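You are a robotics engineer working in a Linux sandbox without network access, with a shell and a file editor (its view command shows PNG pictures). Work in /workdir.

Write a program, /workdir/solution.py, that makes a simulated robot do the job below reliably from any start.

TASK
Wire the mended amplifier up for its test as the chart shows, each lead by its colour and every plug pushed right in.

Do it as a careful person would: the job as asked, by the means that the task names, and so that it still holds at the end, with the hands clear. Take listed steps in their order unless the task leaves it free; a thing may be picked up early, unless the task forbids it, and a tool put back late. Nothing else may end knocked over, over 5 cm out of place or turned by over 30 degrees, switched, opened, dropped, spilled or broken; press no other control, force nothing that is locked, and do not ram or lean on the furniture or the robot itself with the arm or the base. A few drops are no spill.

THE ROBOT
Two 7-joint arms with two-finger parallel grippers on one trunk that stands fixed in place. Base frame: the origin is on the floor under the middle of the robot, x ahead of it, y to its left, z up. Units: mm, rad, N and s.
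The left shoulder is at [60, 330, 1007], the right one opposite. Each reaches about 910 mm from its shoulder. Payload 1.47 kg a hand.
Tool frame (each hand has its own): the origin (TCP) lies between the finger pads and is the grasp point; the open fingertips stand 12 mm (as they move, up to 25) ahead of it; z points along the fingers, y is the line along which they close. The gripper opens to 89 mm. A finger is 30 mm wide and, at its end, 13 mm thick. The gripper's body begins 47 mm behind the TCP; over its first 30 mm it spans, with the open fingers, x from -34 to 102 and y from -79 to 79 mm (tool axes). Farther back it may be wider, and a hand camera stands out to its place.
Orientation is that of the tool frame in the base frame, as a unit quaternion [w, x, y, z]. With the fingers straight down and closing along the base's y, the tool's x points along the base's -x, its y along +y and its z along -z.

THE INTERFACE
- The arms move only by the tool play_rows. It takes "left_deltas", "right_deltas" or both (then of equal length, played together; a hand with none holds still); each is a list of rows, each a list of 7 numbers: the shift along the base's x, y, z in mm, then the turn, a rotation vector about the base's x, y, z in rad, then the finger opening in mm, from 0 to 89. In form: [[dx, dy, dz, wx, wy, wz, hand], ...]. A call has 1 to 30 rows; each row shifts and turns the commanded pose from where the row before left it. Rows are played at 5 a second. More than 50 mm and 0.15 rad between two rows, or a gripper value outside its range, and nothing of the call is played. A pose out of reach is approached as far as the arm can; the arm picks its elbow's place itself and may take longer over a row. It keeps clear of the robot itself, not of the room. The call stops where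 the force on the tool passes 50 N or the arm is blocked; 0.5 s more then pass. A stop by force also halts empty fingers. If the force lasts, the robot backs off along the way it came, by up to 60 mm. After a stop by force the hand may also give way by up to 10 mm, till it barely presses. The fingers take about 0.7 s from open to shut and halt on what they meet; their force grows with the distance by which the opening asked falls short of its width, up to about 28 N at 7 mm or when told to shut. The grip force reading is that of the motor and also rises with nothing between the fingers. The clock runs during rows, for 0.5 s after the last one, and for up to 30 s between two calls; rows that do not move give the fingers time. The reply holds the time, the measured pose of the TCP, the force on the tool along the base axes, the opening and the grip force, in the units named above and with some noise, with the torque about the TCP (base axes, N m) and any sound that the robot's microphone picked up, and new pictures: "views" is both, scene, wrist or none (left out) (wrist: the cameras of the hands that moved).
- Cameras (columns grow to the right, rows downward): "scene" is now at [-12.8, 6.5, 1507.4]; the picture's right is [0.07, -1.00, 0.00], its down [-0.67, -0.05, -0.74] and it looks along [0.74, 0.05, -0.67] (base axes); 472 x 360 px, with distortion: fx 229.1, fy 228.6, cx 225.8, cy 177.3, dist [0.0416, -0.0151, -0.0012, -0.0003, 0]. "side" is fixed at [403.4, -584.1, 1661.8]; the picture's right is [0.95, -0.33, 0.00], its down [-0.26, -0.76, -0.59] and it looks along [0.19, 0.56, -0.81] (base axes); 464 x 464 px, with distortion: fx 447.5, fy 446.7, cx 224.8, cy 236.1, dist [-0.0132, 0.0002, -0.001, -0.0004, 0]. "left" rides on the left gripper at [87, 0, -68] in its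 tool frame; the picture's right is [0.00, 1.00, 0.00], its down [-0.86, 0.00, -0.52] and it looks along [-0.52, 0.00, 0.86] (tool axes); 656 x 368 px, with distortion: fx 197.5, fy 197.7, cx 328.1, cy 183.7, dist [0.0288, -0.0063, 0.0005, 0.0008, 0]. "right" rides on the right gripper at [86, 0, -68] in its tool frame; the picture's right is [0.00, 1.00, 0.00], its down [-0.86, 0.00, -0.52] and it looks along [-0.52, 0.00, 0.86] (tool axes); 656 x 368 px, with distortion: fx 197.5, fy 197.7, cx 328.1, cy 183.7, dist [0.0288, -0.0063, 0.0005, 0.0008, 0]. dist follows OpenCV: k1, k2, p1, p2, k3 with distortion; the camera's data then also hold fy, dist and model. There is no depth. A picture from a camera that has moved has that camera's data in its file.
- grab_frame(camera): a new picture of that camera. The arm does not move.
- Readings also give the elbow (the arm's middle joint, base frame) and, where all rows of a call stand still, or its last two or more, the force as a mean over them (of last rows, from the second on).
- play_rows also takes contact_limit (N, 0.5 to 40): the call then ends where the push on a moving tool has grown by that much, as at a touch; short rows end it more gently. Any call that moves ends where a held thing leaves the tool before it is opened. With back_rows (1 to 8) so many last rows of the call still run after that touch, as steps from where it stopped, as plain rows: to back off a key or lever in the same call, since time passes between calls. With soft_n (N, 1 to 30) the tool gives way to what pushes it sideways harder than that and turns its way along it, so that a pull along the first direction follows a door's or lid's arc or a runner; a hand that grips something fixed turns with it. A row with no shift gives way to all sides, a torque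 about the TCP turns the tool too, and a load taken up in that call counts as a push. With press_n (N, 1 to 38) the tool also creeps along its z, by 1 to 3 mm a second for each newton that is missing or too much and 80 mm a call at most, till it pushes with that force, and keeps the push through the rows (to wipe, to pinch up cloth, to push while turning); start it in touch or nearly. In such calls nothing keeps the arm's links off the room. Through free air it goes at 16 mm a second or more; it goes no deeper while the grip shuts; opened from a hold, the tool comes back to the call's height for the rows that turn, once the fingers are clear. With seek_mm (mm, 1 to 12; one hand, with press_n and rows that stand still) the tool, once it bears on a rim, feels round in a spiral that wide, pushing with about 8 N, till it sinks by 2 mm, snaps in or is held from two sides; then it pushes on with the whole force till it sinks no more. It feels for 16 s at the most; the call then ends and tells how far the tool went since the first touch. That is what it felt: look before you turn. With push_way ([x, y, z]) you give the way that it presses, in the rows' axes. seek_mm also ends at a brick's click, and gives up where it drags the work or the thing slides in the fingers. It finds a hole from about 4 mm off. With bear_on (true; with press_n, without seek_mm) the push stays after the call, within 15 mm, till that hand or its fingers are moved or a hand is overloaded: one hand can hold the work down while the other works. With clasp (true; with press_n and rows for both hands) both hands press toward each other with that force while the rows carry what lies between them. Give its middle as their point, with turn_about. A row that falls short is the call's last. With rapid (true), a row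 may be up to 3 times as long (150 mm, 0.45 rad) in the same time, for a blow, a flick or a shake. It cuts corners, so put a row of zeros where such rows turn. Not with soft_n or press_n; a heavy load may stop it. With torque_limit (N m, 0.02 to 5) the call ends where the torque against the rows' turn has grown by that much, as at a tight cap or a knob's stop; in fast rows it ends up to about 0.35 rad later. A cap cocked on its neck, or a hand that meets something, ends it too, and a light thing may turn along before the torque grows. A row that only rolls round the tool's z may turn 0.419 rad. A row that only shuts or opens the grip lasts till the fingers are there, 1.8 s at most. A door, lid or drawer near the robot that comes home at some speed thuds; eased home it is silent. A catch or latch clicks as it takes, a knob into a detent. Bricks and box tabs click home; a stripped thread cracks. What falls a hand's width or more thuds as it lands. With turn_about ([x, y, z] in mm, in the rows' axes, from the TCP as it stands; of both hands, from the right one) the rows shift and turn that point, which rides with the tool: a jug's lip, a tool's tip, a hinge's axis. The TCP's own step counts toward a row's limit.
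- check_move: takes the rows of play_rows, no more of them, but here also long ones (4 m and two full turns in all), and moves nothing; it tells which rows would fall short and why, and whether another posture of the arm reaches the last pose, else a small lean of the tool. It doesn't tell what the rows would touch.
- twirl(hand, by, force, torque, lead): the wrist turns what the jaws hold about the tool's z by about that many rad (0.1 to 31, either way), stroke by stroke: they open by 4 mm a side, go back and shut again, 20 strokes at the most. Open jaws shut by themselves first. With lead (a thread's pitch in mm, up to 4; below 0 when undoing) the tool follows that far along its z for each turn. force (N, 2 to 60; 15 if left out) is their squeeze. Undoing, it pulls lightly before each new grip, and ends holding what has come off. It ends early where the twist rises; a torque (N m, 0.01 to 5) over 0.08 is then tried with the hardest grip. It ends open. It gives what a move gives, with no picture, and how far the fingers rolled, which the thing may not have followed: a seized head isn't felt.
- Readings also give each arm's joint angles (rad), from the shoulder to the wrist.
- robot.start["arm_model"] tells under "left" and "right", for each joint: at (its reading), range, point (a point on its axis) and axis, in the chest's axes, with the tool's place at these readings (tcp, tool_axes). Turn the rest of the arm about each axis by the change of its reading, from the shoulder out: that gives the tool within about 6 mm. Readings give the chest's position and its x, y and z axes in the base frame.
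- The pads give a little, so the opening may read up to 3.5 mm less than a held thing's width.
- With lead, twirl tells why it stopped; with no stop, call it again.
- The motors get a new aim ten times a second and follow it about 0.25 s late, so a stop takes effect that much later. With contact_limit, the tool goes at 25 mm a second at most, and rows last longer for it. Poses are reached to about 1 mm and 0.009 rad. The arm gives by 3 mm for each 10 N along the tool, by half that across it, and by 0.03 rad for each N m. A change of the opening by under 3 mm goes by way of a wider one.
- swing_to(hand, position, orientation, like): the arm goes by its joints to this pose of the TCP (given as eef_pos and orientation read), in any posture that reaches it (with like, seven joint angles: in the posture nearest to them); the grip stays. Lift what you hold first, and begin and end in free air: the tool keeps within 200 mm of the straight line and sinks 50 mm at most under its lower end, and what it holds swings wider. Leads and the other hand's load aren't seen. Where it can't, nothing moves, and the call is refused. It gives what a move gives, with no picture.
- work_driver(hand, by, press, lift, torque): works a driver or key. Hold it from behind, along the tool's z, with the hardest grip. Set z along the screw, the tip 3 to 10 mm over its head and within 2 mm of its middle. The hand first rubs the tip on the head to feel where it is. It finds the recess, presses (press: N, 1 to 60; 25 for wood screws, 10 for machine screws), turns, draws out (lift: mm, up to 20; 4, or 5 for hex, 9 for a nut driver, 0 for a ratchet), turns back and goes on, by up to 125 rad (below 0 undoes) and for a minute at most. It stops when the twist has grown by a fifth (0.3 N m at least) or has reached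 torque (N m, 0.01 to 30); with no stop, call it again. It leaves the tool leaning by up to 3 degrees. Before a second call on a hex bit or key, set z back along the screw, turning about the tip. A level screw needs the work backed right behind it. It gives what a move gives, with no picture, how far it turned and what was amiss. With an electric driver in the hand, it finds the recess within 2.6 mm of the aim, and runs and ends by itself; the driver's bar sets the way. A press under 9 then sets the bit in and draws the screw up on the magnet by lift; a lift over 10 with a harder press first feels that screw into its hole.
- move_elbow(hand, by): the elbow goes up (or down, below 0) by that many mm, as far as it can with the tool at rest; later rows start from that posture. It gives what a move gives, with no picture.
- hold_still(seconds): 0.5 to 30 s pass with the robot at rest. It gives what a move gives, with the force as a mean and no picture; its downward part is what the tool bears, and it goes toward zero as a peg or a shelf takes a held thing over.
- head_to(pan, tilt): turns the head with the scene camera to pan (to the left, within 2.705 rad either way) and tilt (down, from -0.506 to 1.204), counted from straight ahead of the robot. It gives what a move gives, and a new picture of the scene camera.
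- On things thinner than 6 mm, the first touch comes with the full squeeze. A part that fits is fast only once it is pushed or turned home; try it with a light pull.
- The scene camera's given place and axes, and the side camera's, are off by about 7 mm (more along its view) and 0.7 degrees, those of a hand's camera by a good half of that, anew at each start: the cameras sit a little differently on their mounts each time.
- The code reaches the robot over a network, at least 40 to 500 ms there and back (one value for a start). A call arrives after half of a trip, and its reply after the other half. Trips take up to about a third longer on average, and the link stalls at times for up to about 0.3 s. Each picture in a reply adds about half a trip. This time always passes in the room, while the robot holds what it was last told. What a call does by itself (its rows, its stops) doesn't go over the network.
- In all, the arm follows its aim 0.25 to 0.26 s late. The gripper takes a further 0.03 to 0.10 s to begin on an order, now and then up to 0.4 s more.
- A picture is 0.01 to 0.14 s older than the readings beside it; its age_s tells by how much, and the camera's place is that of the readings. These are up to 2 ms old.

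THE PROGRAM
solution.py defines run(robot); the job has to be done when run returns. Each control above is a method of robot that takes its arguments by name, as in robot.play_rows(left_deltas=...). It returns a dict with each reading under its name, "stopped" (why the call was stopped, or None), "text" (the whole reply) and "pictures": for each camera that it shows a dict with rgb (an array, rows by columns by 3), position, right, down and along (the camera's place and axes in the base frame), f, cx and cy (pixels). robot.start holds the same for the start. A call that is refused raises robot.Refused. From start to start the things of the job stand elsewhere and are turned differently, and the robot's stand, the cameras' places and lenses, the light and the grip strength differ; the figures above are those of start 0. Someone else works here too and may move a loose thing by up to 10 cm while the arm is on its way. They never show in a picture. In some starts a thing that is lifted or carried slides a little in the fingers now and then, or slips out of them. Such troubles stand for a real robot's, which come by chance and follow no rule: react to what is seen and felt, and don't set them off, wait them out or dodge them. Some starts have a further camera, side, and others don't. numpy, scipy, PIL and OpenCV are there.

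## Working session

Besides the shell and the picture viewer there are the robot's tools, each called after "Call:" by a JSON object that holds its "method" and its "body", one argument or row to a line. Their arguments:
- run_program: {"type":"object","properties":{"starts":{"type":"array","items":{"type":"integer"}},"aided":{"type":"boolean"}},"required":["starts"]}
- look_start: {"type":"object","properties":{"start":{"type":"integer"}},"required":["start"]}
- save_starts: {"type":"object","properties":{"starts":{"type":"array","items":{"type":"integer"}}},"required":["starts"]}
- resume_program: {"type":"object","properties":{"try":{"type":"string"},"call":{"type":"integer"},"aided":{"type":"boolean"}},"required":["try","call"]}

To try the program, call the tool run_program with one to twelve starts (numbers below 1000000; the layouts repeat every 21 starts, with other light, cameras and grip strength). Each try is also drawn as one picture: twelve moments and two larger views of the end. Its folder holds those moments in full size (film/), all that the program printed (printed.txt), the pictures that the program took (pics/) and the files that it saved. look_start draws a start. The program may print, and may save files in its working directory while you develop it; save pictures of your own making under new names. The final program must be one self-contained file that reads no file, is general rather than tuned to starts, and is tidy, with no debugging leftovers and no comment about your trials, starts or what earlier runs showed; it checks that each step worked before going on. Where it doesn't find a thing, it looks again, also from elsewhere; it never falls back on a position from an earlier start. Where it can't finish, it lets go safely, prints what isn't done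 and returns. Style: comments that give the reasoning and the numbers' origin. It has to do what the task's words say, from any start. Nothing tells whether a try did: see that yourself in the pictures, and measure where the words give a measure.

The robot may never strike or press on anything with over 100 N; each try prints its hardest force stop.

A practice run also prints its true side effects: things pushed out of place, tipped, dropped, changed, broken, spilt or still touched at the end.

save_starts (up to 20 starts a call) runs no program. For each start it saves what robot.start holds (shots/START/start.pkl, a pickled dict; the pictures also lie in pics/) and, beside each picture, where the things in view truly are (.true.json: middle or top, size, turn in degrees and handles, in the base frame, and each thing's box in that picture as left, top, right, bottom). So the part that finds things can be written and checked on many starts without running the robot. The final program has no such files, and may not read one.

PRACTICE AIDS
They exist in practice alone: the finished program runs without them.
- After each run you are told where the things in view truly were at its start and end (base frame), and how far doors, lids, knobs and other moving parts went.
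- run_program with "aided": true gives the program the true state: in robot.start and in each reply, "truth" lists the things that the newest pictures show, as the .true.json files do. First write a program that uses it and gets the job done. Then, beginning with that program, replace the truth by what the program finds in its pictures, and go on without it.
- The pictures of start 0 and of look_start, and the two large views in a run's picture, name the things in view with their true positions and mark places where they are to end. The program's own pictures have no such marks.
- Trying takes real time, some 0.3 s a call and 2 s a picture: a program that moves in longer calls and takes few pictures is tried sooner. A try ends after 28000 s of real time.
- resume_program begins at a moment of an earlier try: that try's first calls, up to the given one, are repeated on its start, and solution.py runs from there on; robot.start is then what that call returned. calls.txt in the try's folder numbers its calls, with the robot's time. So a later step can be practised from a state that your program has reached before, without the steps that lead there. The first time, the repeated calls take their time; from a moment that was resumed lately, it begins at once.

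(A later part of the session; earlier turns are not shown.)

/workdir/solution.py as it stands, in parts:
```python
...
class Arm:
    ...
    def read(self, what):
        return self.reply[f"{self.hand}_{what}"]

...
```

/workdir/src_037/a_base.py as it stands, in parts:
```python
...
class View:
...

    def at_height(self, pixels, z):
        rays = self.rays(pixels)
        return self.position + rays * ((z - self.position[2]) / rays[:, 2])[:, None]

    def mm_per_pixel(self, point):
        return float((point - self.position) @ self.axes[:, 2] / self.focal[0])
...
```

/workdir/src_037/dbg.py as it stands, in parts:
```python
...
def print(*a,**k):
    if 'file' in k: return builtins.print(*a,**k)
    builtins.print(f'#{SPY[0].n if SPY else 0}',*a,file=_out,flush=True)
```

```bash
cd /workdir; sed -n 1150,1531p solution.py
```

```text
    def pull_taut(self, grip, toward):
        """Take a plug and draw it away until its lead pulls back; coils give way at about 2 N."""
        arm = grip.arm
        arm.grip = NARROW
        self.travel(arm, grip.place(self.bench.top) + 90 * UP, grip.yaw, grip.lean)
        self.take(grip)
        back = heading(bearing(arm.position - toward))
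        arm.go((arm.position + 25 * UP, None, None), (toward, None, None), step=3, contact_limit=4)
        arm.shift(20 * back - 25 * UP, step=4, contact_limit=4)
        self.let_go(arm)

    def throw_back(self, arm, first, second):
        """Bring a lead's second plug round from behind, so that the slack falls behind the sockets.
        The cable resists twisting, so the plug goes round on the side where it lay."""
        bench, here, goal = self.bench, self.bench.local(arm.position), LAYOUT[second]
        tie = LAYOUT[first] * (1, 1, 0)
        side = np.sign(here[1] - tie[1])
        yaw = bench.yaw + 180 + side * 45
        self.carry(arm, (bench.place((here[0] + 10, here[1] + 0.2 * (tie[1] - here[1]), 110)), None, None),
                   (bench.place((-50, tie[1] + side * 150, 200)), bench.yaw + 180, -20),
                   (bench.place((tie[0], tie[1] + side * 160, 220)), None, -30), roughly=True)
        for reach in range(200, 99, -10):  # 200 mm out and up take most of the cable's 320 mm.
            behind = bench.place(tie + reach * heading(side * 60) + 200 * UP)
            if arm.spare(behind, yaw, -30) > 10:
                break
        self.carry(arm, (behind, yaw, -30), (bench.place((tie[0] + 60, goal[1] + side * 70, 140)), None, None),
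                   (bench.place((-40, goal[1], 130)), None, -45), roughly=True)


# ---------------------------------------------------------------- at the sockets

ENTERED = 12.0  # A plug less proud than this has its 15 mm pin in the hole.
HOME = 0.65  # One that is right in is measured within 0.5 mm; its spring snaps at 1.5 mm.


def sweeps(toward):
    """Paths of the pin's tip that clear a socket of cables, one for each try, as (back, left, height)
    from its mouth. A loop springs back unless it is pushed the way that it leans, so they take
    turns: backward, forward off the case's edge, and to either side in front of the neighbours."""
    def backward(reach):
        return [(-12, 0, 1.5), (reach, 0, 1.5), (0, 0, 1.5)]

    def forward(reach):
        return [(-12, 0, 20), (12, 0, 20), (12, 0, 1.5), (-reach, 0, 1.5), (-reach, 0, 10)]

    def aside(side):
        return [(-12, 0, 7), (-18, -12 * side, 7), (-18, -12 * side, 1.5), (-18, 35 * side, 1.5)] + backward(22)

    return backward(13), forward(45), aside(toward), forward(75), aside(-toward)


def bars(front, rear):
    """Whether a plug in one socket keeps the hand, 90 mm wide at its fingers' links, from another."""
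    return LAYOUT[front][0] < LAYOUT[rear][0] and abs(LAYOUT[front][1] - LAYOUT[rear][1]) < 45 + PLUG_RADIUS


class Plugger(Handler):
    """Puts plugs into sockets and takes them out."""

    def socket_pose(self, hold, name):
        """Place, yaw and lean of the hand when the plug that it holds is home in a socket."""
        yaw, lean = self.bench.yaw + 180, hold.angle - 90
        return self.bench.socket(name) - tool_axes(yaw, lean) @ hold.shoulder, yaw, lean

    def socket_cost(self, arm, name):
        """How awkward a socket is for an arm; it grows as the arm has to cross the robot's middle."""
        across = -SIDE[arm.hand] * self.bench.socket(name)[1]
        spare = arm.spare(*self.socket_pose(Hold.squarely(GRIP_ANGLE, 3), name))
        return np.inf if spare < 20 or across > 230 else across / 3 + max(0, across - 130)

    def barring(self, name):
        """A socket whose plug is in the hand's way to this one, or None."""
        return next((other for other in self.filled if bars(other, name)), None)

    def tip(self, arm, name):
        """Where the tip of the held pin is, counted from a socket's mouth."""
        position, axes = arm.pose
        return position + axes @ (self.hold.shoulder + PIN_LENGTH * self.hold.axis) - self.bench.socket(name)

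    def proud(self, arm, name):
        """How far the held plug's shoulder is above a socket's mouth."""
        return self.tip(arm, name)[2] + PIN_LENGTH

    def over(self, name, back, left, height):
        """The pose of the hand that puts the pin's tip so far from a socket's mouth."""
        seat, yaw, lean = self.socket_pose(self.hold, name)
        return seat + about_z(self.bench.yaw) @ (back, left, PIN_LENGTH + height), yaw, lean

    def approach(self, arm, name):
        """Bring the pin to a socket from the front, low down. Loops of cable are thus shoved
        back; from above they would be pressed onto the socket."""
        before = -50 - LAYOUT[name][0]
        self.carry(arm, self.over(name, before, 0, 45))
        if LAYOUT[name][0] > 0:  # At a rear socket a low wrist would come down on the bench's edge.
            arm.raise_wrist()
        self.carry(arm, self.over(name, before, 0, 8))
        self.carry(arm, self.over(name, -12, 0, 8), step=10)

    def gauge(self, arm, name):
        """Touch the case with the pin, to learn just how far the plug sticks out of the fingers."""
        if arm.go(self.over(name, -12, 0, -10), step=1.3, contact_limit=3):
            raise Trouble("the pin did not meet the case")
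        self.hold = Hold(self.hold.shoulder + self.tip(arm, name)[2] * self.hold.axis, self.hold.angle)

    def sweep(self, arm, name, path):
        """Draw the pin along a path. It is then lifted, so that it holds no cable over the socket."""
        arm.go(*(self.over(name, *point) for point in path), step=5, contact_limit=5)
        lifted = arm.position + max(0, 10 - self.tip(arm, name)[2]) * UP
        self.carry(arm, (lifted, None, None), self.over(name, 0, 0, 10), self.over(name, 0, 0, 5), step=6, rest=2)

    def enter(self, arm, name):
        """Put the pin into a socket; if it meets the rim, feel round for the hole."""
        off = self.tip(arm, name)
        arm.shift(-off * (1, 1, 0), rest=1)
        arm.shift((-10 - off[2]) * UP, step=1.5, contact_limit=5)
        if self.proud(arm, name) > ENTERED:
            arm.play(arm.still(2), press_n=12, seek_mm=6, push_way=[0, 0, -1])
            arm.aim_here()
        return self.proud(arm, name) <= ENTERED

    def push(self, arm, name):
        """Push the plug down. Its spring takes up to 15 N; beyond 20 N it slides in the fingers.
        Under load the arm gives askew, which would jam the pin, so each step also yields to
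        what pushes the hand sideways."""
        step = -UP * np.clip(self.proud(arm, name) + 7, 7, 12)
        for _ in range(6):
            if not arm.shift(step, step=3.0, rest=2):
                break
            force = np.array(arm.read("force"))
            wanted = 16.0 if arm.snapped and self.proud(arm, name) < HOME / 2 else 20.0
            if force[2] > wanted - 2.5 and norm(force[:2]) < 0.5 * force[2]:
                break
            step = np.clip(vec(0.2, 0.15, 0.7) * (force - wanted * UP), -7, 4)  # The arm's give, mm per N.
        # A third of the load stays on; with none, the arm's friction may leave it pulling the plug up.
        arm.shift(0.7 * (arm.pose[0] - arm.position), rest=2)

    def take_standing(self, arm, name, proud):
        """Take a fresh, square hold of a plug that stands in a socket."""
        seat, yaw, lean = self.socket_pose(STANDING, name)
        arm.set_grip(SLIM)
        arm.go((seat + (proud + 1) * UP, yaw, lean), step=10, rest=2)
        width = arm.set_grip(0.0)
        if width <= ON_PLUG[0]:
            self.filled.pop(name, None)
        if not ON_PLUG[0] < width < ON_PLUG[1]:
            self.back_away(arm)
            raise Trouble("the fingers did not close on a plug in the socket")
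        self.hold = STANDING

    def back_away(self, arm):
        """Let go of a standing plug and leave to the front, under the loops of cable."""
        forward = -heading(self.bench.yaw)
        arm.set_grip(SLIM)
        arm.shift(8 * UP + 45 * forward, step=12)
        arm.shift(30 * UP + 110 * forward, step=25)

    def insert(self, arm, name, other_end):
        """Plug in what the hand holds. A plug is home when its spring is heard to snap and its
        shoulder is down on the case. A cable under the shoulder stops it 2 to 5 mm short."""
        self.approach(arm, name)
        for path in sweeps(1 if self.bench.local(other_end)[1] > LAYOUT[name][1] else -1):
            self.gauge(arm, name)
            self.sweep(arm, name, path)
            arm.snapped = False
            if self.enter(arm, name):
                self.push(arm, name)
                if arm.snapped and abs(self.proud(arm, name)) < HOME:
                    return self.back_away(arm)
                # It may also have slid or turned in the fingers. Let go, the socket holds it upright.
                self.take_standing(arm, name, max(self.proud(arm, name), 2.0))
            self.pull_out(arm, name)
        raise Trouble("the plug did not go in")

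    def pull_out(self, arm, name):
        self.filled.pop(name, None)
        self.doubted.update(other for other in self.filled if norm(LAYOUT[other] - LAYOUT[name]) < 65)
        popped = arm.popped  # This pop is meant, and no sign of harm to another plug.
        self.carry(arm, (arm.position + (12 - self.tip(arm, name)[2]) * UP, None, None), step=3)
        arm.popped = popped
        self.carry(arm, self.over(name, -12, 0, 10), step=6)

    def take_plugged(self, name):
        """Go to a plug that was left in a socket and take hold of it."""
        arm = self.use(min(HANDS, key=lambda hand: self.socket_cost(self.arms[hand], name)))
        seat, yaw, lean = self.socket_pose(STANDING, name)
        forward, arm.grip = -heading(self.bench.yaw), SLIM
        self.travel(arm, seat + 40 * UP + 150 * forward, yaw, lean)
        arm.go((seat + 8 * UP + (45 + LAYOUT[name][0]) * forward, None, None), step=20)
        if LAYOUT[name][0] > 0:
            arm.raise_wrist()
        self.take_standing(arm, name, 0.0)
        return arm

    def press_again(self, name):
        """Push a plug that was left in a socket until it sinks no more. The fingers have 5 mm to go."""
        arm = self.take_plugged(name)
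        for _ in range(3):
            before = self.proud(arm, name)
            self.push(arm, name)
            if before - self.proud(arm, name) < 3:
                break
            self.take_standing(arm, name, 0.0)
        self.back_away(arm)

    def unplug(self, name):
        """Pull a plug out again and lay it down; first one that bars the way to it."""
        name = self.barring(name) or name
        colour = self.filled[name]
        try:
            arm = self.take_plugged(name)
            self.pull_out(arm, name)
        finally:
            self.withdraw(colour)


# ---------------------------------------------------------------- the job

DETOUR = 400  # The cost of moving a plug to a better place before it is plugged in.


class Job(Plugger):
    """Decides what is done next."""

    def free_sockets(self, colour):
        """The sockets that a lead still lacks: a rear one first, else the one nearer the middle."""
        return sorted((name for name in self.chart[colour] if name not in self.filled),
                      key=lambda name: (-LAYOUT[name][0], abs(LAYOUT[name][1])))

    def choose(self, plugs, arms, free):
        """The best grip on one of these plugs, with its cost. A square grip leads on to the
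        first of the free sockets; the odd ones only move the plug."""
        options = []
        for plug, arm in itertools.product(plugs, arms):
            onward = self.socket_cost(arm, free[0])
            if len(free) == 2:
                onward += self.trail_spot(arm, plug.colour, *free)[0] / 5
            options.append((onward, Grip(arm, plug, SQUARE)))
            options += [(DETOUR + abs(style[0]) + GRIP_BACK - style[1], Grip(arm, plug, style, flipped))
                        for style in ODD_STYLES for flipped in (False, True)]
        return min(((cost + self.grip_cost(grip), grip) for cost, grip in options),
                   key=lambda option: option[0], default=(np.inf, None))

    def plug_in(self, arm, colour):
        """Bring the held plug to its socket and push it home."""
        free, plugged = self.free_sockets(colour), self.plugged(colour)
        self.forget(colour, arm.position, np.inf)
        if plugged:
            self.throw_back(arm, plugged, free[0])
        else:
            self.trail(arm, colour, *free)
        self.insert(arm, free[0], self.bench.socket(plugged) if plugged else self.last_seen[colour])
        self.filled[free[0]] = colour
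        self.tried.clear()

    def rearrange(self, colour, rival):
        """Move a lead whose plugs are hard to take: they may lie too close to another lead or to
        a case, or out of sight. Returns False if taking a plug, at the cost `rival`, is still best.
        With one end in, the surest way is to pull that out and let the other come down anew."""
        socket = self.plugged(colour)
        anew = DETOUR + 150 * len(self.landings) if socket and not self.barring(socket) else np.inf
        tugging, grip = min(self.cable_grips(colour), key=lambda option: option[0], default=(np.inf, None))
        tugging += DETOUR + 100 * len(self.tried) + 200 * bool(socket)
        if anew < min(tugging, rival):
            arm = self.take_plugged(socket)
            self.pull_out(arm, socket)
            if rival == np.inf:  # A plug that hangs over the bench's edge is drawn up from beyond that edge.
                self.carry(arm, (self.bench.place((-200, LAYOUT[socket][1], 150)), None, -45), step=15, roughly=True)
            if len(self.landings) > 1:
                self.straighten(arm, colour)
            self.plug_in(arm, colour)
        elif socket and min(tugging, rival) > 1300:
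            self.unplug(socket)
        elif tugging < rival:
            self.tug(grip)
        elif rival == np.inf:
            raise Lost("no part of it can be taken")
        else:
            return False
        return True

    def advance(self, colour):
        """One step with a lead: plug one end in, or at least put it where that can be done."""
        plugs = self.find(colour)
        free = self.free_sockets(colour)
        cost, grip = self.choose(plugs, self.arms.values(), free)
        if cost > DETOUR + 100 and self.rearrange(colour, cost):
            return
        if grip.style == SQUARE and self.barring(free[0]):
            return self.unplug(self.barring(free[0]))
        arm = grip.arm
        try:
            cost, grip = self.choose([self.measure(grip)], [arm], free)
        finally:
            self.tried.append(grip)
        if cost == np.inf:
            raise Trouble("there is no room to take the plug")
        self.take(grip)
        if grip.style != SQUARE:
            self.forget(colour, grip.plug.middle, 45)
            return self.put_down(arm, colour)
        if len(free) == 2 and self.coiled(colour):
            self.straighten(arm, colour)
        self.plug_in(arm, colour)

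    def wire(self, colour):
        """Plug both ends of a lead in. That takes two steps if all goes well."""
        self.tried.clear()
        self.landings.clear()
        for _ in range(20):
            if not self.free_sockets(colour):
                return
            try:
                self.advance(colour)
            except Trouble as trouble:
                self.troubles[colour] = str(trouble)
                if isinstance(trouble, Lost):
                    return
            finally:
                self.withdraw(colour)

    def order(self):
        """Leads with a rear socket come first, as plugs in front would bar the hand's way to it;
        among equals, those that lie in the strip, which the others need."""
        def rank(colour):
            return (-max(LAYOUT[name][0] for name in self.chart[colour]),
                    abs(self.bench.local(self.last_seen[colour])[1]))
        return sorted(COLOURS, key=rank)

    def doubts(self):
        """The filled sockets that show bare, and all those whose plugs should be tried by hand:
        also where one may have been brushed, and every one if a plug was heard to pop out."""
        views = [self.look_at(self.bench.place((-50, left, 0))).view for left in (150, -120)]
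        bare = {name for name in self.filled for view in views
                if find_socket(view, name, self.bench.socket(name), 2, rings_only=True) is not None}
        popped = any(arm.popped for arm in self.arms.values())
        doubted = [name for name in self.filled if popped or name in bare | self.doubted]
        self.doubted.clear()
        for arm in self.arms.values():
            arm.popped = False
        return bare, doubted

    def check(self):
        """Make sure that the plugs are still in. True if all are, and none had to be touched."""
        bare, doubted = self.doubts()
        touched = [name for name in doubted if not self.barring(name)]
        for name in touched:
            colour = self.filled[name]
            try:
                self.press_again(name)
                bare.discard(name)
            except Trouble as trouble:
                self.troubles[colour] = str(trouble)
            finally:
                self.withdraw(colour)
        for name in bare:
            self.filled.pop(name, None)
        return not touched and not self.missing()

    def missing(self):
        return [(colour, name) for colour in COLOURS for name in self.chart[colour] if name not in self.filled]


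def run(robot):
    job = Job(robot)
    try:
        job.survey()
        for _ in range(4):  # A lead that holds out may be easier to take once the others are out of the way.
            for colour in job.order():
                job.wire(colour)
            if job.check():
                break
    except Trouble as trouble:
        print(f"Stopped: {trouble}.")
    for hand in list(job.busy):
        job.park(job.arms[hand])
    if not job.chart:
        print("Not done: no lead is plugged in.")
        return
    for colour, name in job.missing():
        print(f"Not done: the {colour} lead is not in {name} ({job.troubles.get(colour, 'it was not got to')}).")
    if not job.missing():
        print("All seven leads are plugged in as the chart shows.")
```

```bash
cd /workdir; cat b.sh; tail -c 200 src/b_bench.py | cat -A | tail -5; head -3 src/c_leads.py | cat -A; python3 - <<'E'
import re
s=open('solution.py').read()
print([s[:m.start()].count('\n') for m in re.finditer(r'\n\n\n\n',s)])
import ast
t=ast.parse(s)
names={}
for n in ast.walk(t):
    if isinstance(n,(ast.FunctionDef,ast.ClassDef)): names[n.name]=0
for n in t.body:
    if isinstance(n,ast.Assign):
        for x in ast.walk(n.targets[0]):
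            if isinstance(x,ast.Name): names[x.id]=0
for k in names:
    c=len(re.findall(r'\b'+k+r'\b',s))
    if c<2: print('unused',k)
# unused locals
for f in ast.walk(t):
    if isinstance(f,ast.FunctionDef):
        st={x.id for x in ast.walk(f) if isinstance(x,ast.Name) and isinstance(x.ctx,ast.Store)}|{a.arg for a in f.args.args}
        ld={x.id for x in ast.walk(f) if isinstance(x,ast.Name) and isinstance(x.ctx,ast.Load)}
        u=st-ld-{'_','self','cls'}
        if u: print(f.name,u)
E
```

```text
# b.sh [driver | final]
cd /workdir; S="src/a_base.py src/b_bench.py src/c_leads.py src/c_chart.py src/d_arm.py src/e_job.py src/f_wire.py"
if [ "$1" = final ]; then cat $S | grep -v '# DEBUG$' > solution.py; else cat $S src/dbg.py $1 > solution.py; fi
python3 -m py_compile solution.py; python3 -m pyflakes solution.py 2>/dev/null; date
(), *self.offsets.values()]$
        fit = least_squares(misses, first, loss="soft_l1", f_scale=2.0, xtol=1e-5, ftol=1e-5)$
        return 0.15 * float(np.median(np.abs(misses(fit.x)[:-len(spread)])))$
$
$
$
# ---------------------------------------------------------------- the leads$
[308]
unused at_height
```

```bash
cd /workdir; grep -n "at_height" src/*.py *.py | grep -v "^solution" | cut -c1-110 | head; python3 - <<'E'
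p='src/b_bench.py'; s=open(p).read(); open(p,'w').write(s.rstrip('\n')+'\n')
p='src/a_base.py'; s=open(p).read()
old='''    def at_height(self, pixels, z):
        rays = self.rays(pixels)
        return self.position + rays * ((z - self.position[2]) / rays[:, 2])[:, None]

'''
assert old in s
open(p,'w').write(s.replace(old,''))
E
bash b.sh final; grep -c at_height solution.py; python3 - <<'E'
import re
s=open('/workdir/solution.py').read()
print([s[:m.start()].count('\n') for m in re.finditer(r'\n\n\n\n',s)])
E
grep -n -i -E "start [0-9]|trial|debug|run [0-9]|open\(|pickle|truth" solution.py
```

```text
src/a_base.py:126:    def at_height(self, pixels, z):
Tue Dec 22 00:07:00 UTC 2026
0
[]
448:        # The unknowns are counted from 100, which makes the trial steps 0.5 mm and 2 degrees.
```

```bash
cd /workdir; sed -i 's/which makes the trial steps 0.5 mm and 2 degrees/which makes the difference steps 0.5 mm and 2 degrees/' src/c_leads.py; bash b.sh final; awk 'length>120' solution.py | wc -l; md5sum solution.py; cp solution.py final_a.py
```

```text
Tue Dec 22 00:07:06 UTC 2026
0
fc91bbaff81d011f012feb37c7b2e83f  solution.py
```

Call:
{"method": "run_program", "body": {
  "starts": [85,86,87,88,89,90,91,93,94,95,96,97]
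}}

```text
start 85: the program ran to its end; ended at 1077 s after 489 calls; force stops 0; side effects: none; picture: runs/038_start85/film.png
truly, at the start (base frame, mm): red test lead middle [508.0, -111.0, 743.0]; red plug middle [594.0, -42.0, 748.0], turned 142.0 degrees; red plug middle [553.0, -10.0, 748.0], turned 142.0 degrees; black test lead middle [667.0, -377.0, 745.0]; black plug middle [557.0, -393.0, 748.0], turned -68.0 degrees; black plug middle [577.0, -441.0, 748.0], turned -68.0 degrees; yellow test lead middle [612.0, -247.0, 745.0]; yellow plug middle [605.0, -136.0, 748.0], turned -160.0 degrees; yellow plug middle [556.0, -153.0, 748.0], turned -160.0 degrees; green test lead middle [787.0, 362.0, 745.0]; green plug middle [676.0, 367.0, 748.0], turned -79.0 degrees; green plug middle [686.0, 316.0, 748.0], turned -79.0 degrees; blue test lead middle [513.0, 311.0, 744.0]; blue plug middle [547.0, 206.0, 748.0], turned 32.0 degrees; blue plug middle [592.0, 233.0, 748.0], turned 32.0 degrees; white test lead middle [645.0, 446.0, 745.0]
truly, at the end (base frame, mm): red test lead middle [715.0, 85.0, 821.0]; red plug middle [670.0, 145.0, 804.0], turned -116.0 degrees; red plug middle [715.0, 55.0, 790.0], turned -90.0 degrees; black test lead middle [701.0, 47.0, 821.0]; black plug middle [715.0, 25.0, 790.0], turned -90.0 degrees; black plug middle [670.0, 115.0, 804.0], turned -82.0 degrees; yellow test lead middle [708.0, 143.0, 822.0]; yellow plug middle [670.0, 245.0, 796.0], turned 134.0 degrees; yellow plug middle [670.0, 55.0, 790.0], turned -89.0 degrees; green test lead middle [710.0, 118.0, 832.0]; green plug middle [670.0, 25.0, 790.0], turned -89.0 degrees; green plug middle [670.0, 215.0, 796.0], turned 45.0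 degrees; blue test lead middle [718.0, -22.0, 839.0]; blue plug middle [715.0, -35.0, 790.0], turned -89.0 degrees; blue plug middle [670.0, -85.0, 786.0], turned 44.0 degrees; white test lead middle [682.0, -125.0, 849.0]
All seven leads are plugged in as the chart shows.

start 86: the program ran to its end; ended at 1088 s after 495 calls; force stops 0; side effects: none; picture: runs/038_start86/film.png
truly, at the start (base frame, mm): red test lead middle [552.0, -85.0, 745.0]; red plug middle [602.0, 13.0, 748.0], turned 167.0 degrees; red plug middle [551.0, 25.0, 748.0], turned 167.0 degrees; black test lead middle [749.0, -503.0, 745.0]; black plug middle [675.0, -420.0, 748.0], turned -125.0 degrees; black plug middle [646.0, -463.0, 748.0], turned -125.0 degrees; yellow test lead middle [583.0, -289.0, 745.0]; yellow plug middle [610.0, -182.0, 748.0], turned 179.0 degrees; yellow plug middle [559.0, -182.0, 748.0], turned 179.0 degrees; green test lead middle [757.0, 326.0, 745.0]; green plug middle [649.0, 353.0, 748.0], turned -91.0 degrees; green plug middle [649.0, 301.0, 748.0], turned -91.0 degrees; blue test lead middle [584.0, 226.0, 745.0]; blue plug middle [548.0, 122.0, 748.0], turned -6.0 degrees; blue plug middle [599.0, 117.0, 748.0], turned -6.0 degrees; white test lead middle [718.0, 445.0, 745.0]
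truly, at the end (base frame, mm): red test lead middle [736.0, 94.0, 822.0]; red plug middle [670.0, 145.0, 804.0], turned 175.0 degrees; red plug middle [715.0, 55.0, 790.0], turned -89.0 degrees; black test lead middle [715.0, 68.0, 829.0]; black plug middle [670.0, 115.0, 804.0], turned 89.0 degrees; black plug middle [715.0, 25.0, 790.0], turned -90.0 degrees; yellow test lead middle [710.0, 140.0, 823.0]; yellow plug middle [670.0, 245.0, 796.0], turned 136.0 degrees; yellow plug middle [670.0, 55.0, 790.0], turned -88.0 degrees; green test lead middle [702.0, 107.0, 830.0]; green plug middle [670.0, 25.0, 790.0], turned -89.0 degrees; green plug middle [670.0, 215.0, 796.0], turned -90.0 degrees; blue test lead middle [723.0, -43.0, 818.0]; blue plug middle [715.0, -35.0, 790.0], turned -91.0 degrees; blue plug middle [670.0, -85.0, 786.0], turned -1.0 degrees; white test lead middle [711.0, -134.0, 820.0]
All seven leads are plugged in as the chart shows.

start 87: the program ran to its end; ended at 1554 s after 684 calls; force stops 0; side effects: none; picture: runs/038_start87/film.png
truly, at the start (base frame, mm): red test lead middle [600.0, -21.0, 745.0]; red plug middle [598.0, 91.0, 748.0], turned -143.0 degrees; red plug middle [556.0, 60.0, 748.0], turned -143.0 degrees; black test lead middle [747.0, -320.0, 745.0]; black plug middle [638.0, -334.0, 748.0], turned -72.0 degrees; black plug middle [655.0, -382.0, 748.0], turned -66.0 degrees; yellow test lead middle [508.0, -171.0, 743.0]; yellow plug middle [587.0, -94.0, 748.0], turned 148.0 degrees; yellow plug middle [543.0, -66.0, 748.0], turned 148.0 degrees; green test lead middle [759.0, 396.0, 745.0]; green plug middle [648.0, 403.0, 748.0], turned -80.0 degrees; green plug middle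 [657.0, 352.0, 748.0], turned -80.0 degrees; blue test lead middle [523.0, 289.0, 744.0]; blue plug middle [525.0, 179.0, 748.0], turned 14.0 degrees; blue plug middle [575.0, 192.0, 748.0], turned 14.0 degrees; white test lead middle [702.0, 491.0, 745.0]
truly, at the end (base frame, mm): red test lead middle [655.0, 178.0, 827.0]; red plug middle [670.0, 195.0, 804.0], turned 141.0 degrees; red plug middle [715.0, 105.0, 790.0], turned -101.0 degrees; black test lead middle [715.0, 113.0, 818.0]; black plug middle [715.0, 75.0, 790.0], turned -90.0 degrees; black plug middle [670.0, 165.0, 804.0], turned -90.0 degrees; yellow test lead middle [691.0, 188.0, 824.0]; yellow plug middle [670.0, 295.0, 796.0], turned 90.0 degrees; yellow plug middle [670.0, 105.0, 790.0], turned -87.0 degrees; green test lead middle [699.0, 166.0, 825.0]; green plug middle [670.0, 75.0, 790.0], turned -88.0 degrees; green plug middle [670.0, 265.0, 796.0], turned -57.0 degrees; blue test lead middle [704.0, -9.0, 815.0]; blue plug middle [670.0, -35.0, 786.0], turned 117.0 degrees; blue plug middle [715.0, 14.0, 790.0], turned -91.0 degrees; white test lead middle [719.0, -112.0, 819.0]
All seven leads are plugged in as the chart shows.

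start 88: the program ran to its end; ended at 8340 s after 4216 calls; force stops 1, the hardest at 50 N; side effects: rig yellow lead a on the floor; rig yellow lead b on the floor; rig green lead a on the floor; rig green lead b on the floor; rig white lead a on the floor; rig white lead b on the floor; picture: runs/038_start88/film.png
truly, at the start (base frame, mm): red test lead middle [530.0, 76.0, 745.0]; red plug middle [583.0, 173.0, 748.0], turned 165.0 degrees; red plug middle [533.0, 187.0, 748.0], turned 165.0 degrees; black test lead middle [747.0, -345.0, 745.0]; black plug middle [658.0, -280.0, 748.0], turned -113.0 degrees; black plug middle [638.0, -328.0, 748.0], turned -113.0 degrees; yellow test lead middle [550.0, 3.0, 745.0]; yellow plug middle [581.0, 109.0, 748.0], turned 177.0 degrees; yellow plug middle [529.0, 112.0, 748.0], turned 177.0 degrees; green test lead middle [805.0, 443.0, 745.0]; green plug middle [695.0, 456.0, 748.0], turned -83.0 degrees; green plug middle [701.0, 405.0, 748.0], turned -83.0 degrees; blue test lead middle [559.0, 396.0, 745.0]; blue plug middle [529.0, 290.0, 748.0], turned -3.0 degrees; blue plug middle [581.0, 288.0, 748.0], turned -3.0 degrees; white test lead middle [777.0, 640.0, 745.0]
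truly, at the end (base frame, mm): red test lead middle [678.0, 251.0, 824.0]; red plug middle [715.0, 155.0, 790.0], turned -90.0 degrees; red plug middle [670.0, 245.0, 804.0], turned -95.0 degrees; black test lead middle [748.0, -345.0, 745.0]; black plug middle [658.0, -280.0, 748.0], turned -113.0 degrees; black plug middle [641.0, -323.0, 748.0], turned -116.0 degrees; yellow test lead middle [394.0, 470.0, 14.0]; yellow plug middle [342.0, 501.0, 6.0], turned 1.0 degrees; yellow plug middle [388.0, 565.0, 6.0], turned -43.0 degrees; green test lead middle [435.0, 48.0, 8.0]; green plug middle [511.0, 27.0, 6.0], turned -150.0 degrees; green plug middle [441.0, 11.0, 6.0], turned 111.0 degrees; blue test lead middle [704.0, 67.0, 812.0]; blue plug middle [670.0, 15.0, 786.0], turned 132.0 degrees; blue plug middle [715.0, 65.0, 790.0], turned -90.0 degrees; white test lead middle [98.0, 859.0, 10.0]
Not done: the yellow lead is not in generator OUT (no part of it can be taken).
Not done: the yellow lead is not in amplifier IN (no part of it can be taken).
Not done: the green lead is not in generator COM (no part of it can be taken).
Not done: the green lead is not in amplifier COM (no part of it can be taken).
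Not done: the purple lead is not in amplifier SPK- (there is no room to take the plug).
Not done: the purple lead is not in speaker - (there is no room to take the plug).
Not done: the white lead is not in meter COM (the fingers did not close on the cable).
Not done: the white lead is not in speaker + (the fingers did not close on the cable).
Not done: the black lead is not in supply 0 V (the plug is not where it was seen).
Not done: the black lead is not in amplifier GND (the plug is not where it was seen).

start 89: the program ran to its end; ended at 1155 s after 508 calls; force stops 0; side effects: none; picture: runs/038_start89/film.png
truly, at the start (base frame, mm): red test lead middle [589.0, -69.0, 745.0]; red plug middle [592.0, 41.0, 748.0], turned -168.0 degrees; red plug middle [541.0, 30.0, 748.0], turned -168.0 degrees; black test lead middle [648.0, -411.0, 745.0]; black plug middle [551.0, -358.0, 748.0], turned -105.0 degrees; black plug middle [537.0, -408.0, 748.0], turned -105.0 degrees; yellow test lead middle [516.0, -258.0, 744.0]; yellow plug middle [598.0, -183.0, 748.0], turned 146.0 degrees; yellow plug middle [555.0, -154.0, 748.0], turned 146.0 degrees; green test lead middle [852.0, 326.0, 745.0]; green plug middle [751.0, 372.0, 748.0], turned -101.0 degrees; green plug middle [741.0, 321.0, 748.0], turned -101.0 degrees; blue test lead middle [565.0, 303.0, 745.0]; blue plug middle [540.0, 195.0, 748.0], turned 15.0 degrees; blue plug middle [591.0, 209.0, 748.0], turned 15.0 degrees; white test lead middle [652.0, 396.0, 745.0]
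truly, at the end (base frame, mm): red test lead middle [707.0, 77.0, 826.0]; red plug middle [670.0, 145.0, 804.0], turned -134.0 degrees; red plug middle [715.0, 55.0, 790.0], turned -90.0 degrees; black test lead middle [695.0, 56.0, 829.0]; black plug middle [715.0, 25.0, 790.0], turned -90.0 degrees; black plug middle [670.0, 115.0, 804.0], turned -90.0 degrees; yellow test lead middle [686.0, 143.0, 829.0]; yellow plug middle [670.0, 245.0, 796.0], turned 136.0 degrees; yellow plug middle [670.0, 55.0, 790.0], turned -89.0 degrees; green test lead middle [711.0, 117.0, 825.0]; green plug middle [670.0, 25.0, 790.0], turned -89.0 degrees; green plug middle [670.0, 215.0, 796.0], turned 2.0 degrees; blue test lead middle [687.0, -42.0, 808.0]; blue plug middle [715.0, -35.0, 790.0], turned -89.0 degrees; blue plug middle [670.0, -85.0, 786.0], turned -85.0 degrees; white test lead middle [713.0, -144.0, 853.0]
All seven leads are plugged in as the chart shows.

start 90: the program ran to its end; ended at 970 s after 455 calls; force stops 0; side effects: none; picture: runs/038_start90/film.png
truly, at the start (base frame, mm): red test lead middle [596.0, -58.0, 745.0]; red plug middle [614.0, 51.0, 748.0], turned -176.0 degrees; red plug middle [562.0, 47.0, 748.0], turned -176.0 degrees; black test lead middle [786.0, -475.0, 745.0]; black plug middle [693.0, -416.0, 748.0], turned -109.0 degrees; black plug middle [676.0, -465.0, 748.0], turned -109.0 degrees; yellow test lead middle [585.0, -269.0, 745.0]; yellow plug middle [620.0, -164.0, 748.0], turned 176.0 degrees; yellow plug middle [568.0, -160.0, 748.0], turned 176.0 degrees; green test lead middle [852.0, 397.0, 745.0]; green plug middle [746.0, 365.0, 748.0], turned -60.0 degrees; green plug middle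 [772.0, 320.0, 748.0], turned -60.0 degrees; blue test lead middle [534.0, 285.0, 745.0]; blue plug middle [537.0, 175.0, 748.0], turned 16.0 degrees; blue plug middle [587.0, 189.0, 748.0], turned 16.0 degrees; white test lead middle [676.0, 392.0, 745.0]
truly, at the end (base frame, mm): red test lead middle [691.0, 78.0, 814.0]; red plug middle [670.0, 145.0, 804.0], turned -144.0 degrees; red plug middle [715.0, 55.0, 790.0], turned -90.0 degrees; black test lead middle [710.0, 73.0, 812.0]; black plug middle [670.0, 115.0, 804.0], turned 89.0 degrees; black plug middle [715.0, 25.0, 790.0], turned -90.0 degrees; yellow test lead middle [701.0, 142.0, 825.0]; yellow plug middle [670.0, 245.0, 796.0], turned 134.0 degrees; yellow plug middle [670.0, 55.0, 790.0], turned -89.0 degrees; green test lead middle [709.0, 121.0, 826.0]; green plug middle [670.0, 215.0, 796.0], turned 132.0 degrees; green plug middle [670.0, 25.0, 790.0], turned -90.0 degrees; blue test lead middle [726.0, -92.0, 829.0]; blue plug middle [715.0, -35.0, 790.0], turned -91.0 degrees; blue plug middle [670.0, -85.0, 786.0], turned -17.0 degrees; white test lead middle [713.0, -170.0, 827.0]
All seven leads are plugged in as the chart shows.

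start 91: the program ran to its end; ended at 1234 s after 555 calls; force stops 0; side effects: none; picture: runs/038_start91/film.png
truly, at the start (base frame, mm): red test lead middle [545.0, -105.0, 745.0]; red plug middle [586.0, -3.0, 748.0], turned 172.0 degrees; red plug middle [535.0, 5.0, 748.0], turned 172.0 degrees; black test lead middle [668.0, -360.0, 745.0]; black plug middle [567.0, -314.0, 748.0], turned -102.0 degrees; black plug middle [557.0, -365.0, 748.0], turned -101.0 degrees; yellow test lead middle [574.0, -234.0, 745.0]; yellow plug middle [583.0, -124.0, 748.0], turned -171.0 degrees; yellow plug middle [532.0, -132.0, 748.0], turned -171.0 degrees; green test lead middle [747.0, 318.0, 745.0]; green plug middle [647.0, 364.0, 748.0], turned -101.0 degrees; green plug middle [636.0, 313.0, 748.0], turned -101.0 degrees; blue test lead middle [526.0, 230.0, 744.0]; blue plug middle [564.0, 127.0, 748.0], turned 34.0 degrees; blue plug middle [607.0, 155.0, 748.0], turned 34.0 degrees; white test lead middle [661.0, 371.0, 745.0]
truly, at the end (base frame, mm): red test lead middle [708.0, 92.0, 822.0]; red plug middle [670.0, 145.0, 804.0], turned -136.0 degrees; red plug middle [715.0, 55.0, 790.0], turned -90.0 degrees; black test lead middle [716.0, 77.0, 829.0]; black plug middle [670.0, 115.0, 804.0], turned 90.0 degrees; black plug middle [715.0, 25.0, 790.0], turned -90.0 degrees; yellow test lead middle [698.0, 133.0, 831.0]; yellow plug middle [670.0, 245.0, 796.0], turned 113.0 degrees; yellow plug middle [670.0, 55.0, 790.0], turned -89.0 degrees; green test lead middle [701.0, 117.0, 834.0]; green plug middle [670.0, 215.0, 796.0], turned 91.0 degrees; green plug middle [670.0, 25.0, 790.0], turned -89.0 degrees; blue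 test lead middle [714.0, -15.0, 815.0]; blue plug middle [715.0, -35.0, 790.0], turned -19.0 degrees; blue plug middle [670.0, -85.0, 786.0], turned -42.0 degrees; white test lead middle [703.0, -168.0, 825.0]
All seven leads are plugged in as the chart shows.

start 93: the program ran to its end; ended at 1074 s after 504 calls; force stops 0; side effects: none; picture: runs/038_start93/film.png
truly, at the start (base frame, mm): red test lead middle [522.0, -56.0, 744.0]; red plug middle [578.0, 39.0, 748.0], turned 163.0 degrees; red plug middle [529.0, 54.0, 748.0], turned 163.0 degrees; black test lead middle [725.0, -388.0, 745.0]; black plug middle [611.0, -393.0, 748.0], turned -61.0 degrees; black plug middle [636.0, -439.0, 748.0], turned -61.0 degrees; yellow test lead middle [607.0, -239.0, 745.0]; yellow plug middle [590.0, -129.0, 748.0], turned -158.0 degrees; yellow plug middle [542.0, -149.0, 748.0], turned -158.0 degrees; green test lead middle [762.0, 353.0, 745.0]; green plug middle [651.0, 353.0, 748.0], turned -76.0 degrees; green plug middle [664.0, 303.0, 748.0], turned -76.0 degrees; blue test lead middle [607.0, 287.0, 745.0]; blue plug middle [570.0, 183.0, 748.0], turned -6.0 degrees; blue plug middle [622.0, 178.0, 748.0], turned -6.0 degrees; white test lead middle [728.0, 484.0, 745.0]
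truly, at the end (base frame, mm): red test lead middle [701.0, 79.0, 818.0]; red plug middle [715.0, 55.0, 790.0], turned -90.0 degrees; red plug middle [670.0, 145.0, 804.0], turned 86.0 degrees; black test lead middle [723.0, 76.0, 820.0]; black plug middle [715.0, 25.0, 790.0], turned -91.0 degrees; black plug middle [670.0, 115.0, 804.0], turned -90.0 degrees; yellow test lead middle [711.0, 141.0, 822.0]; yellow plug middle [670.0, 245.0, 796.0], turned 134.0 degrees; yellow plug middle [670.0, 55.0, 790.0], turned -88.0 degrees; green test lead middle [707.0, 120.0, 821.0]; green plug middle [670.0, 25.0, 790.0], turned -89.0 degrees; green plug middle [670.0, 215.0, 796.0], turned 14.0 degrees; blue test lead middle [724.0, -38.0, 817.0]; blue plug middle [715.0, -35.0, 790.0], turned -91.0 degrees; blue plug middle [670.0, -85.0, 786.0], turned -4.0 degrees; white test lead middle [717.0, -156.0, 836.0]
All seven leads are plugged in as the chart shows.

start 94: the program ran to its end; ended at 1035 s after 448 calls; force stops 0; side effects: none; picture: runs/038_start94/film.png
truly, at the start (base frame, mm): red test lead middle [572.0, -76.0, 745.0]; red plug middle [598.0, 28.0, 748.0], turned 176.0 degrees; red plug middle [546.0, 32.0, 748.0], turned 176.0 degrees; black test lead middle [725.0, -365.0, 745.0]; black plug middle [616.0, -381.0, 748.0], turned -68.0 degrees; black plug middle [636.0, -429.0, 748.0], turned -68.0 degrees; yellow test lead middle [542.0, -246.0, 745.0]; yellow plug middle [589.0, -146.0, 748.0], turned 168.0 degrees; yellow plug middle [538.0, -136.0, 748.0], turned 168.0 degrees; green test lead middle [773.0, 340.0, 746.0]; green plug middle [669.0, 375.0, 748.0], turned -95.0 degrees; green plug middle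 [663.0, 323.0, 748.0], turned -95.0 degrees; blue test lead middle [532.0, 325.0, 745.0]; blue plug middle [547.0, 216.0, 748.0], turned 22.0 degrees; blue plug middle [595.0, 235.0, 748.0], turned 22.0 degrees; white test lead middle [752.0, 396.0, 745.0]
truly, at the end (base frame, mm): red test lead middle [720.0, 73.0, 819.0]; red plug middle [670.0, 145.0, 804.0], turned 88.0 degrees; red plug middle [715.0, 55.0, 790.0], turned -90.0 degrees; black test lead middle [715.0, 63.0, 828.0]; black plug middle [670.0, 115.0, 804.0], turned 88.0 degrees; black plug middle [715.0, 25.0, 790.0], turned -92.0 degrees; yellow test lead middle [712.0, 141.0, 822.0]; yellow plug middle [670.0, 245.0, 796.0], turned 135.0 degrees; yellow plug middle [670.0, 55.0, 790.0], turned -91.0 degrees; green test lead middle [698.0, 107.0, 829.0]; green plug middle [670.0, 25.0, 790.0], turned -89.0 degrees; green plug middle [670.0, 215.0, 796.0], turned -73.0 degrees; blue test lead middle [726.0, -26.0, 833.0]; blue plug middle [715.0, -35.0, 790.0], turned -90.0 degrees; blue plug middle [670.0, -85.0, 786.0], turned 97.0 degrees; white test lead middle [717.0, -157.0, 837.0]
All seven leads are plugged in as the chart shows.

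start 95: the program ran to its end; ended at 1079 s after 461 calls; force stops 0; side effects: none; picture: runs/038_start95/film.png
truly, at the start (base frame, mm): red test lead middle [555.0, -76.0, 745.0]; red plug middle [581.0, 29.0, 748.0], turned 175.0 degrees; red plug middle [530.0, 33.0, 748.0], turned 175.0 degrees; black test lead middle [783.0, -442.0, 745.0]; black plug middle [678.0, -407.0, 748.0], turned -95.0 degrees; black plug middle [674.0, -459.0, 748.0], turned -95.0 degrees; yellow test lead middle [516.0, -249.0, 744.0]; yellow plug middle [582.0, -161.0, 748.0], turned 157.0 degrees; yellow plug middle [534.0, -140.0, 748.0], turned 157.0 degrees; green test lead middle [763.0, 313.0, 745.0]; green plug middle [672.0, 375.0, 748.0], turned -111.0 degrees; green plug middle [654.0, 327.0, 748.0], turned -111.0 degrees; blue test lead middle [610.0, 223.0, 745.0]; blue plug middle [561.0, 126.0, 748.0], turned -16.0 degrees; blue plug middle [611.0, 111.0, 748.0], turned -16.0 degrees; white test lead middle [669.0, 483.0, 745.0]
truly, at the end (base frame, mm): red test lead middle [703.0, 90.0, 822.0]; red plug middle [670.0, 145.0, 804.0], turned -119.0 degrees; red plug middle [715.0, 55.0, 790.0], turned -90.0 degrees; black test lead middle [703.0, 66.0, 827.0]; black plug middle [670.0, 115.0, 804.0], turned 86.0 degrees; black plug middle [715.0, 25.0, 790.0], turned -91.0 degrees; yellow test lead middle [706.0, 136.0, 827.0]; yellow plug middle [670.0, 245.0, 796.0], turned 89.0 degrees; yellow plug middle [670.0, 55.0, 790.0], turned -88.0 degrees; green test lead middle [690.0, 117.0, 825.0]; green plug middle [670.0, 25.0, 790.0], turned -87.0 degrees; green plug middle [670.0, 215.0, 796.0], turned -71.0 degrees; blue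 test lead middle [745.0, -58.0, 816.0]; blue plug middle [715.0, -35.0, 790.0], turned -90.0 degrees; blue plug middle [670.0, -85.0, 786.0], turned -44.0 degrees; white test lead middle [718.0, -145.0, 818.0]
All seven leads are plugged in as the chart shows.

start 96: the program ran to its end; ended at 1083 s after 499 calls; force stops 0; side effects: none; picture: runs/038_start96/film.png
truly, at the start (base frame, mm): red test lead middle [599.0, -52.0, 745.0]; red plug middle [609.0, 58.0, 748.0], turned -172.0 degrees; red plug middle [558.0, 51.0, 748.0], turned -172.0 degrees; black test lead middle [667.0, -273.0, 745.0]; black plug middle [559.0, -297.0, 748.0], turned -65.0 degrees; black plug middle [581.0, -344.0, 748.0], turned -65.0 degrees; yellow test lead middle [556.0, -209.0, 745.0]; yellow plug middle [573.0, -101.0, 748.0], turned -174.0 degrees; yellow plug middle [523.0, -104.0, 748.0], turned -176.0 degrees; green test lead middle [793.0, 385.0, 745.0]; green plug middle [686.0, 412.0, 748.0], turned -91.0 degrees; green plug middle [685.0, 360.0, 748.0], turned -91.0 degrees; blue test lead middle [553.0, 331.0, 745.0]; blue plug middle [564.0, 222.0, 748.0], turned 20.0 degrees; blue plug middle [613.0, 239.0, 748.0], turned 20.0 degrees; white test lead middle [707.0, 596.0, 745.0]
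truly, at the end (base frame, mm): red test lead middle [711.0, 134.0, 824.0]; red plug middle [670.0, 195.0, 804.0], turned -108.0 degrees; red plug middle [715.0, 105.0, 790.0], turned -90.0 degrees; black test lead middle [707.0, 124.0, 825.0]; black plug middle [670.0, 165.0, 804.0], turned 111.0 degrees; black plug middle [715.0, 75.0, 790.0], turned -93.0 degrees; yellow test lead middle [714.0, 192.0, 823.0]; yellow plug middle [670.0, 295.0, 796.0], turned 137.0 degrees; yellow plug middle [670.0, 105.0, 790.0], turned -89.0 degrees; green test lead middle [676.0, 146.0, 839.0]; green plug middle [670.0, 75.0, 790.0], turned -90.0 degrees; green plug middle [670.0, 265.0, 796.0], turned -2.0 degrees; blue test lead middle [722.0, 30.0, 834.0]; blue plug middle [715.0, 15.0, 790.0], turned -90.0 degrees; blue plug middle [670.0, -35.0, 786.0], turned 4.0 degrees; white test lead middle [669.0, -82.0, 832.0]
All seven leads are plugged in as the chart shows.

start 97: the program ran to its end; ended at 1154 s after 514 calls; force stops 0; side effects: none; picture: runs/038_start97/film.png
truly, at the start (base frame, mm): red test lead middle [594.0, -38.0, 745.0]; red plug middle [580.0, 71.0, 748.0], turned -159.0 degrees; red plug middle [532.0, 53.0, 748.0], turned -159.0 degrees; black test lead middle [780.0, -447.0, 745.0]; black plug middle [677.0, -405.0, 748.0], turned -99.0 degrees; black plug middle [669.0, -457.0, 748.0], turned -99.0 degrees; yellow test lead middle [540.0, -237.0, 745.0]; yellow plug middle [618.0, -160.0, 748.0], turned 148.0 degrees; yellow plug middle [574.0, -132.0, 748.0], turned 148.0 degrees; green test lead middle [858.0, 323.0, 745.0]; green plug middle [760.0, 375.0, 748.0], turned -105.0 degrees; green plug middle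 [747.0, 325.0, 748.0], turned -105.0 degrees; blue test lead middle [562.0, 281.0, 745.0]; blue plug middle [537.0, 173.0, 748.0], turned 1.0 degrees; blue plug middle [589.0, 174.0, 748.0], turned 1.0 degrees; white test lead middle [773.0, 423.0, 745.0]
truly, at the end (base frame, mm): red test lead middle [707.0, 88.0, 822.0]; red plug middle [670.0, 145.0, 804.0], turned -120.0 degrees; red plug middle [715.0, 55.0, 790.0], turned -90.0 degrees; black test lead middle [738.0, 65.0, 827.0]; black plug middle [715.0, 25.0, 790.0], turned -92.0 degrees; black plug middle [670.0, 115.0, 804.0], turned -27.0 degrees; yellow test lead middle [691.0, 132.0, 826.0]; yellow plug middle [670.0, 245.0, 796.0], turned 115.0 degrees; yellow plug middle [670.0, 55.0, 790.0], turned -89.0 degrees; green test lead middle [698.0, 115.0, 826.0]; green plug middle [670.0, 215.0, 796.0], turned 91.0 degrees; green plug middle [670.0, 25.0, 790.0], turned -140.0 degrees; blue test lead middle [722.0, -22.0, 832.0]; blue plug middle [715.0, -35.0, 790.0], turned -90.0 degrees; blue plug middle [670.0, -85.0, 786.0], turned 136.0 degrees; white test lead middle [703.0, -156.0, 828.0]
All seven leads are plugged in as the chart shows.
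```

```bash
cd /workdir; ls runs/038_start88 runs/038_start88/film; ls runs/038_start88/pics | wc -l; head -c 3000 runs/038_start88/calls.txt
```

```text
runs/038_start88:
calls.txt
film
film.png
pics
printed.txt
solution.py

runs/038_start88/film:
00_0s.png
01_133s.png
02_338s.png
03_806s.png
04_1229s.png
05_1879s.png
06_3003s.png
07_3694s.png
08_4541s.png
09_5579s.png
10_6857s.png
11_8340s.png
2054
1 0.9 s play_rows
2 4.8 s swing_to
3 7.0 s play_rows
4 7.2 s grab_frame
5 14.1 s play_rows
6 14.2 s grab_frame
7 17.6 s play_rows
8 17.8 s grab_frame
9 21.3 s play_rows
10 21.5 s grab_frame
11 23.8 s play_rows
12 27.9 s swing_to
13 34.2 s play_rows
14 34.4 s grab_frame
15 42.0 s play_rows
16 42.2 s grab_frame
17 45.9 s play_rows
18 46.0 s grab_frame
19 49.9 s play_rows
20 50.1 s grab_frame
21 73.2 s play_rows
22 77.0 s swing_to
23 79.9 s play_rows
24 80.1 s grab_frame
25 85.4 s play_rows
26 85.6 s grab_frame
27 87.4 s play_rows
28 87.6 s grab_frame
29 91.0 s play_rows
30 94.4 s play_rows
31 95.7 s play_rows
32 101.5 s play_rows
33 103.6 s play_rows
34 110.3 s play_rows
35 112.5 s play_rows
36 116.0 s play_rows
37 118.1 s play_rows
38 119.1 s play_rows
39 121.6 s play_rows
40 124.5 s play_rows
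41 126.9 s play_rows
42 128.8 s play_rows
43 129.8 s play_rows
44 132.7 s play_rows
45 134.6 s play_rows
46 135.8 s play_rows
47 137.1 s play_rows
48 138.8 s play_rows
49 140.2 s play_rows
50 141.9 s play_rows
51 143.3 s play_rows
52 147.2 s swing_to
53 149.8 s play_rows
54 150.0 s grab_frame
55 153.8 s play_rows
56 153.9 s grab_frame
57 155.8 s play_rows
58 156.0 s grab_frame
59 159.2 s play_rows
60 162.4 s play_rows
61 163.8 s play_rows
62 167.7 s play_rows
63 171.7 s play_rows
64 174.2 s play_rows
65 175.2 s play_rows
66 176.7 s play_rows
67 179.2 s play_rows
68 181.7 s play_rows
69 183.6 s play_rows
70 184.7 s play_rows
71 187.4 s play_rows
72 189.3 s play_rows
73 190.7 s play_rows
74 192.0 s play_rows
75 194.1 s play_rows
76 195.6 s play_rows
77 197.2 s play_rows
78 198.7 s play_rows
79 203.8 s swing_to
80 207.0 s play_rows
81 207.2 s grab_frame
82 212.0 s play_rows
83 212.2 s grab_frame
84 214.0 s play_rows
85 214.2 s grab_frame
86 217.4 s play_rows
87 220.8 s play_rows
88 222.0 s play_rows
89 227.5 s play_rows
90 229.7 s play_rows
91 236.3 s play_rows
92 238.8 s play_rows
93 242.1 s play_rows
94 243.8 s play_rows
95 244.8 s play_rows
96 247.3 s play_rows
97 249.8 s play_rows
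98 252.3 s play_rows
99 254.2 s play_rows
100 255.2 s play_rows
101 257.9 s play_rows
102 259.8 s play_rows
103 261.0 s play_rows
104 262.3 s play_rows
105 264.0 s play_rows
106 265.5 s play_rows
107 267.2 s play_rows
108 268.6 s play_rows
109 272.2 s swing_to
110 275.0 s play_rows
111 275.2 s grab_frame
112 279.2 s play_rows
113 279.4 s grab_frame
114 281.2 s play_rows
115 281.4 s grab_frame
116 284.9 s play_rows
117 288.2 s play_rows
118 289.7 s play_rows
119 293.7 s play_rows
120 298.6 s play_rows
121 301.0 s play_rows
122 302.1 s play_rows
123 303.5 s play_rows
124 306.5 s play_rows
125 309.0 s play_rows
126 310.9 s play_rows
127 311.9 s play_rows
128 314.3 s play_rows
129 317.4 s play_rows
130 319.3 s play_rows
131 320.8 s play_rows
132 322.0 s play_rows
133 323.7 s play_rows
134 325.3 s play_rows
135 328.8 s play_rows
136 330.4 s play_rows
137 334.9 s swing_to
138 337.6 s play_rows
139 337.8 s grab_frame
140 341.2 s play_rows
141 341.3 s grab_frame
142 343.2 s play_rows
143 
```

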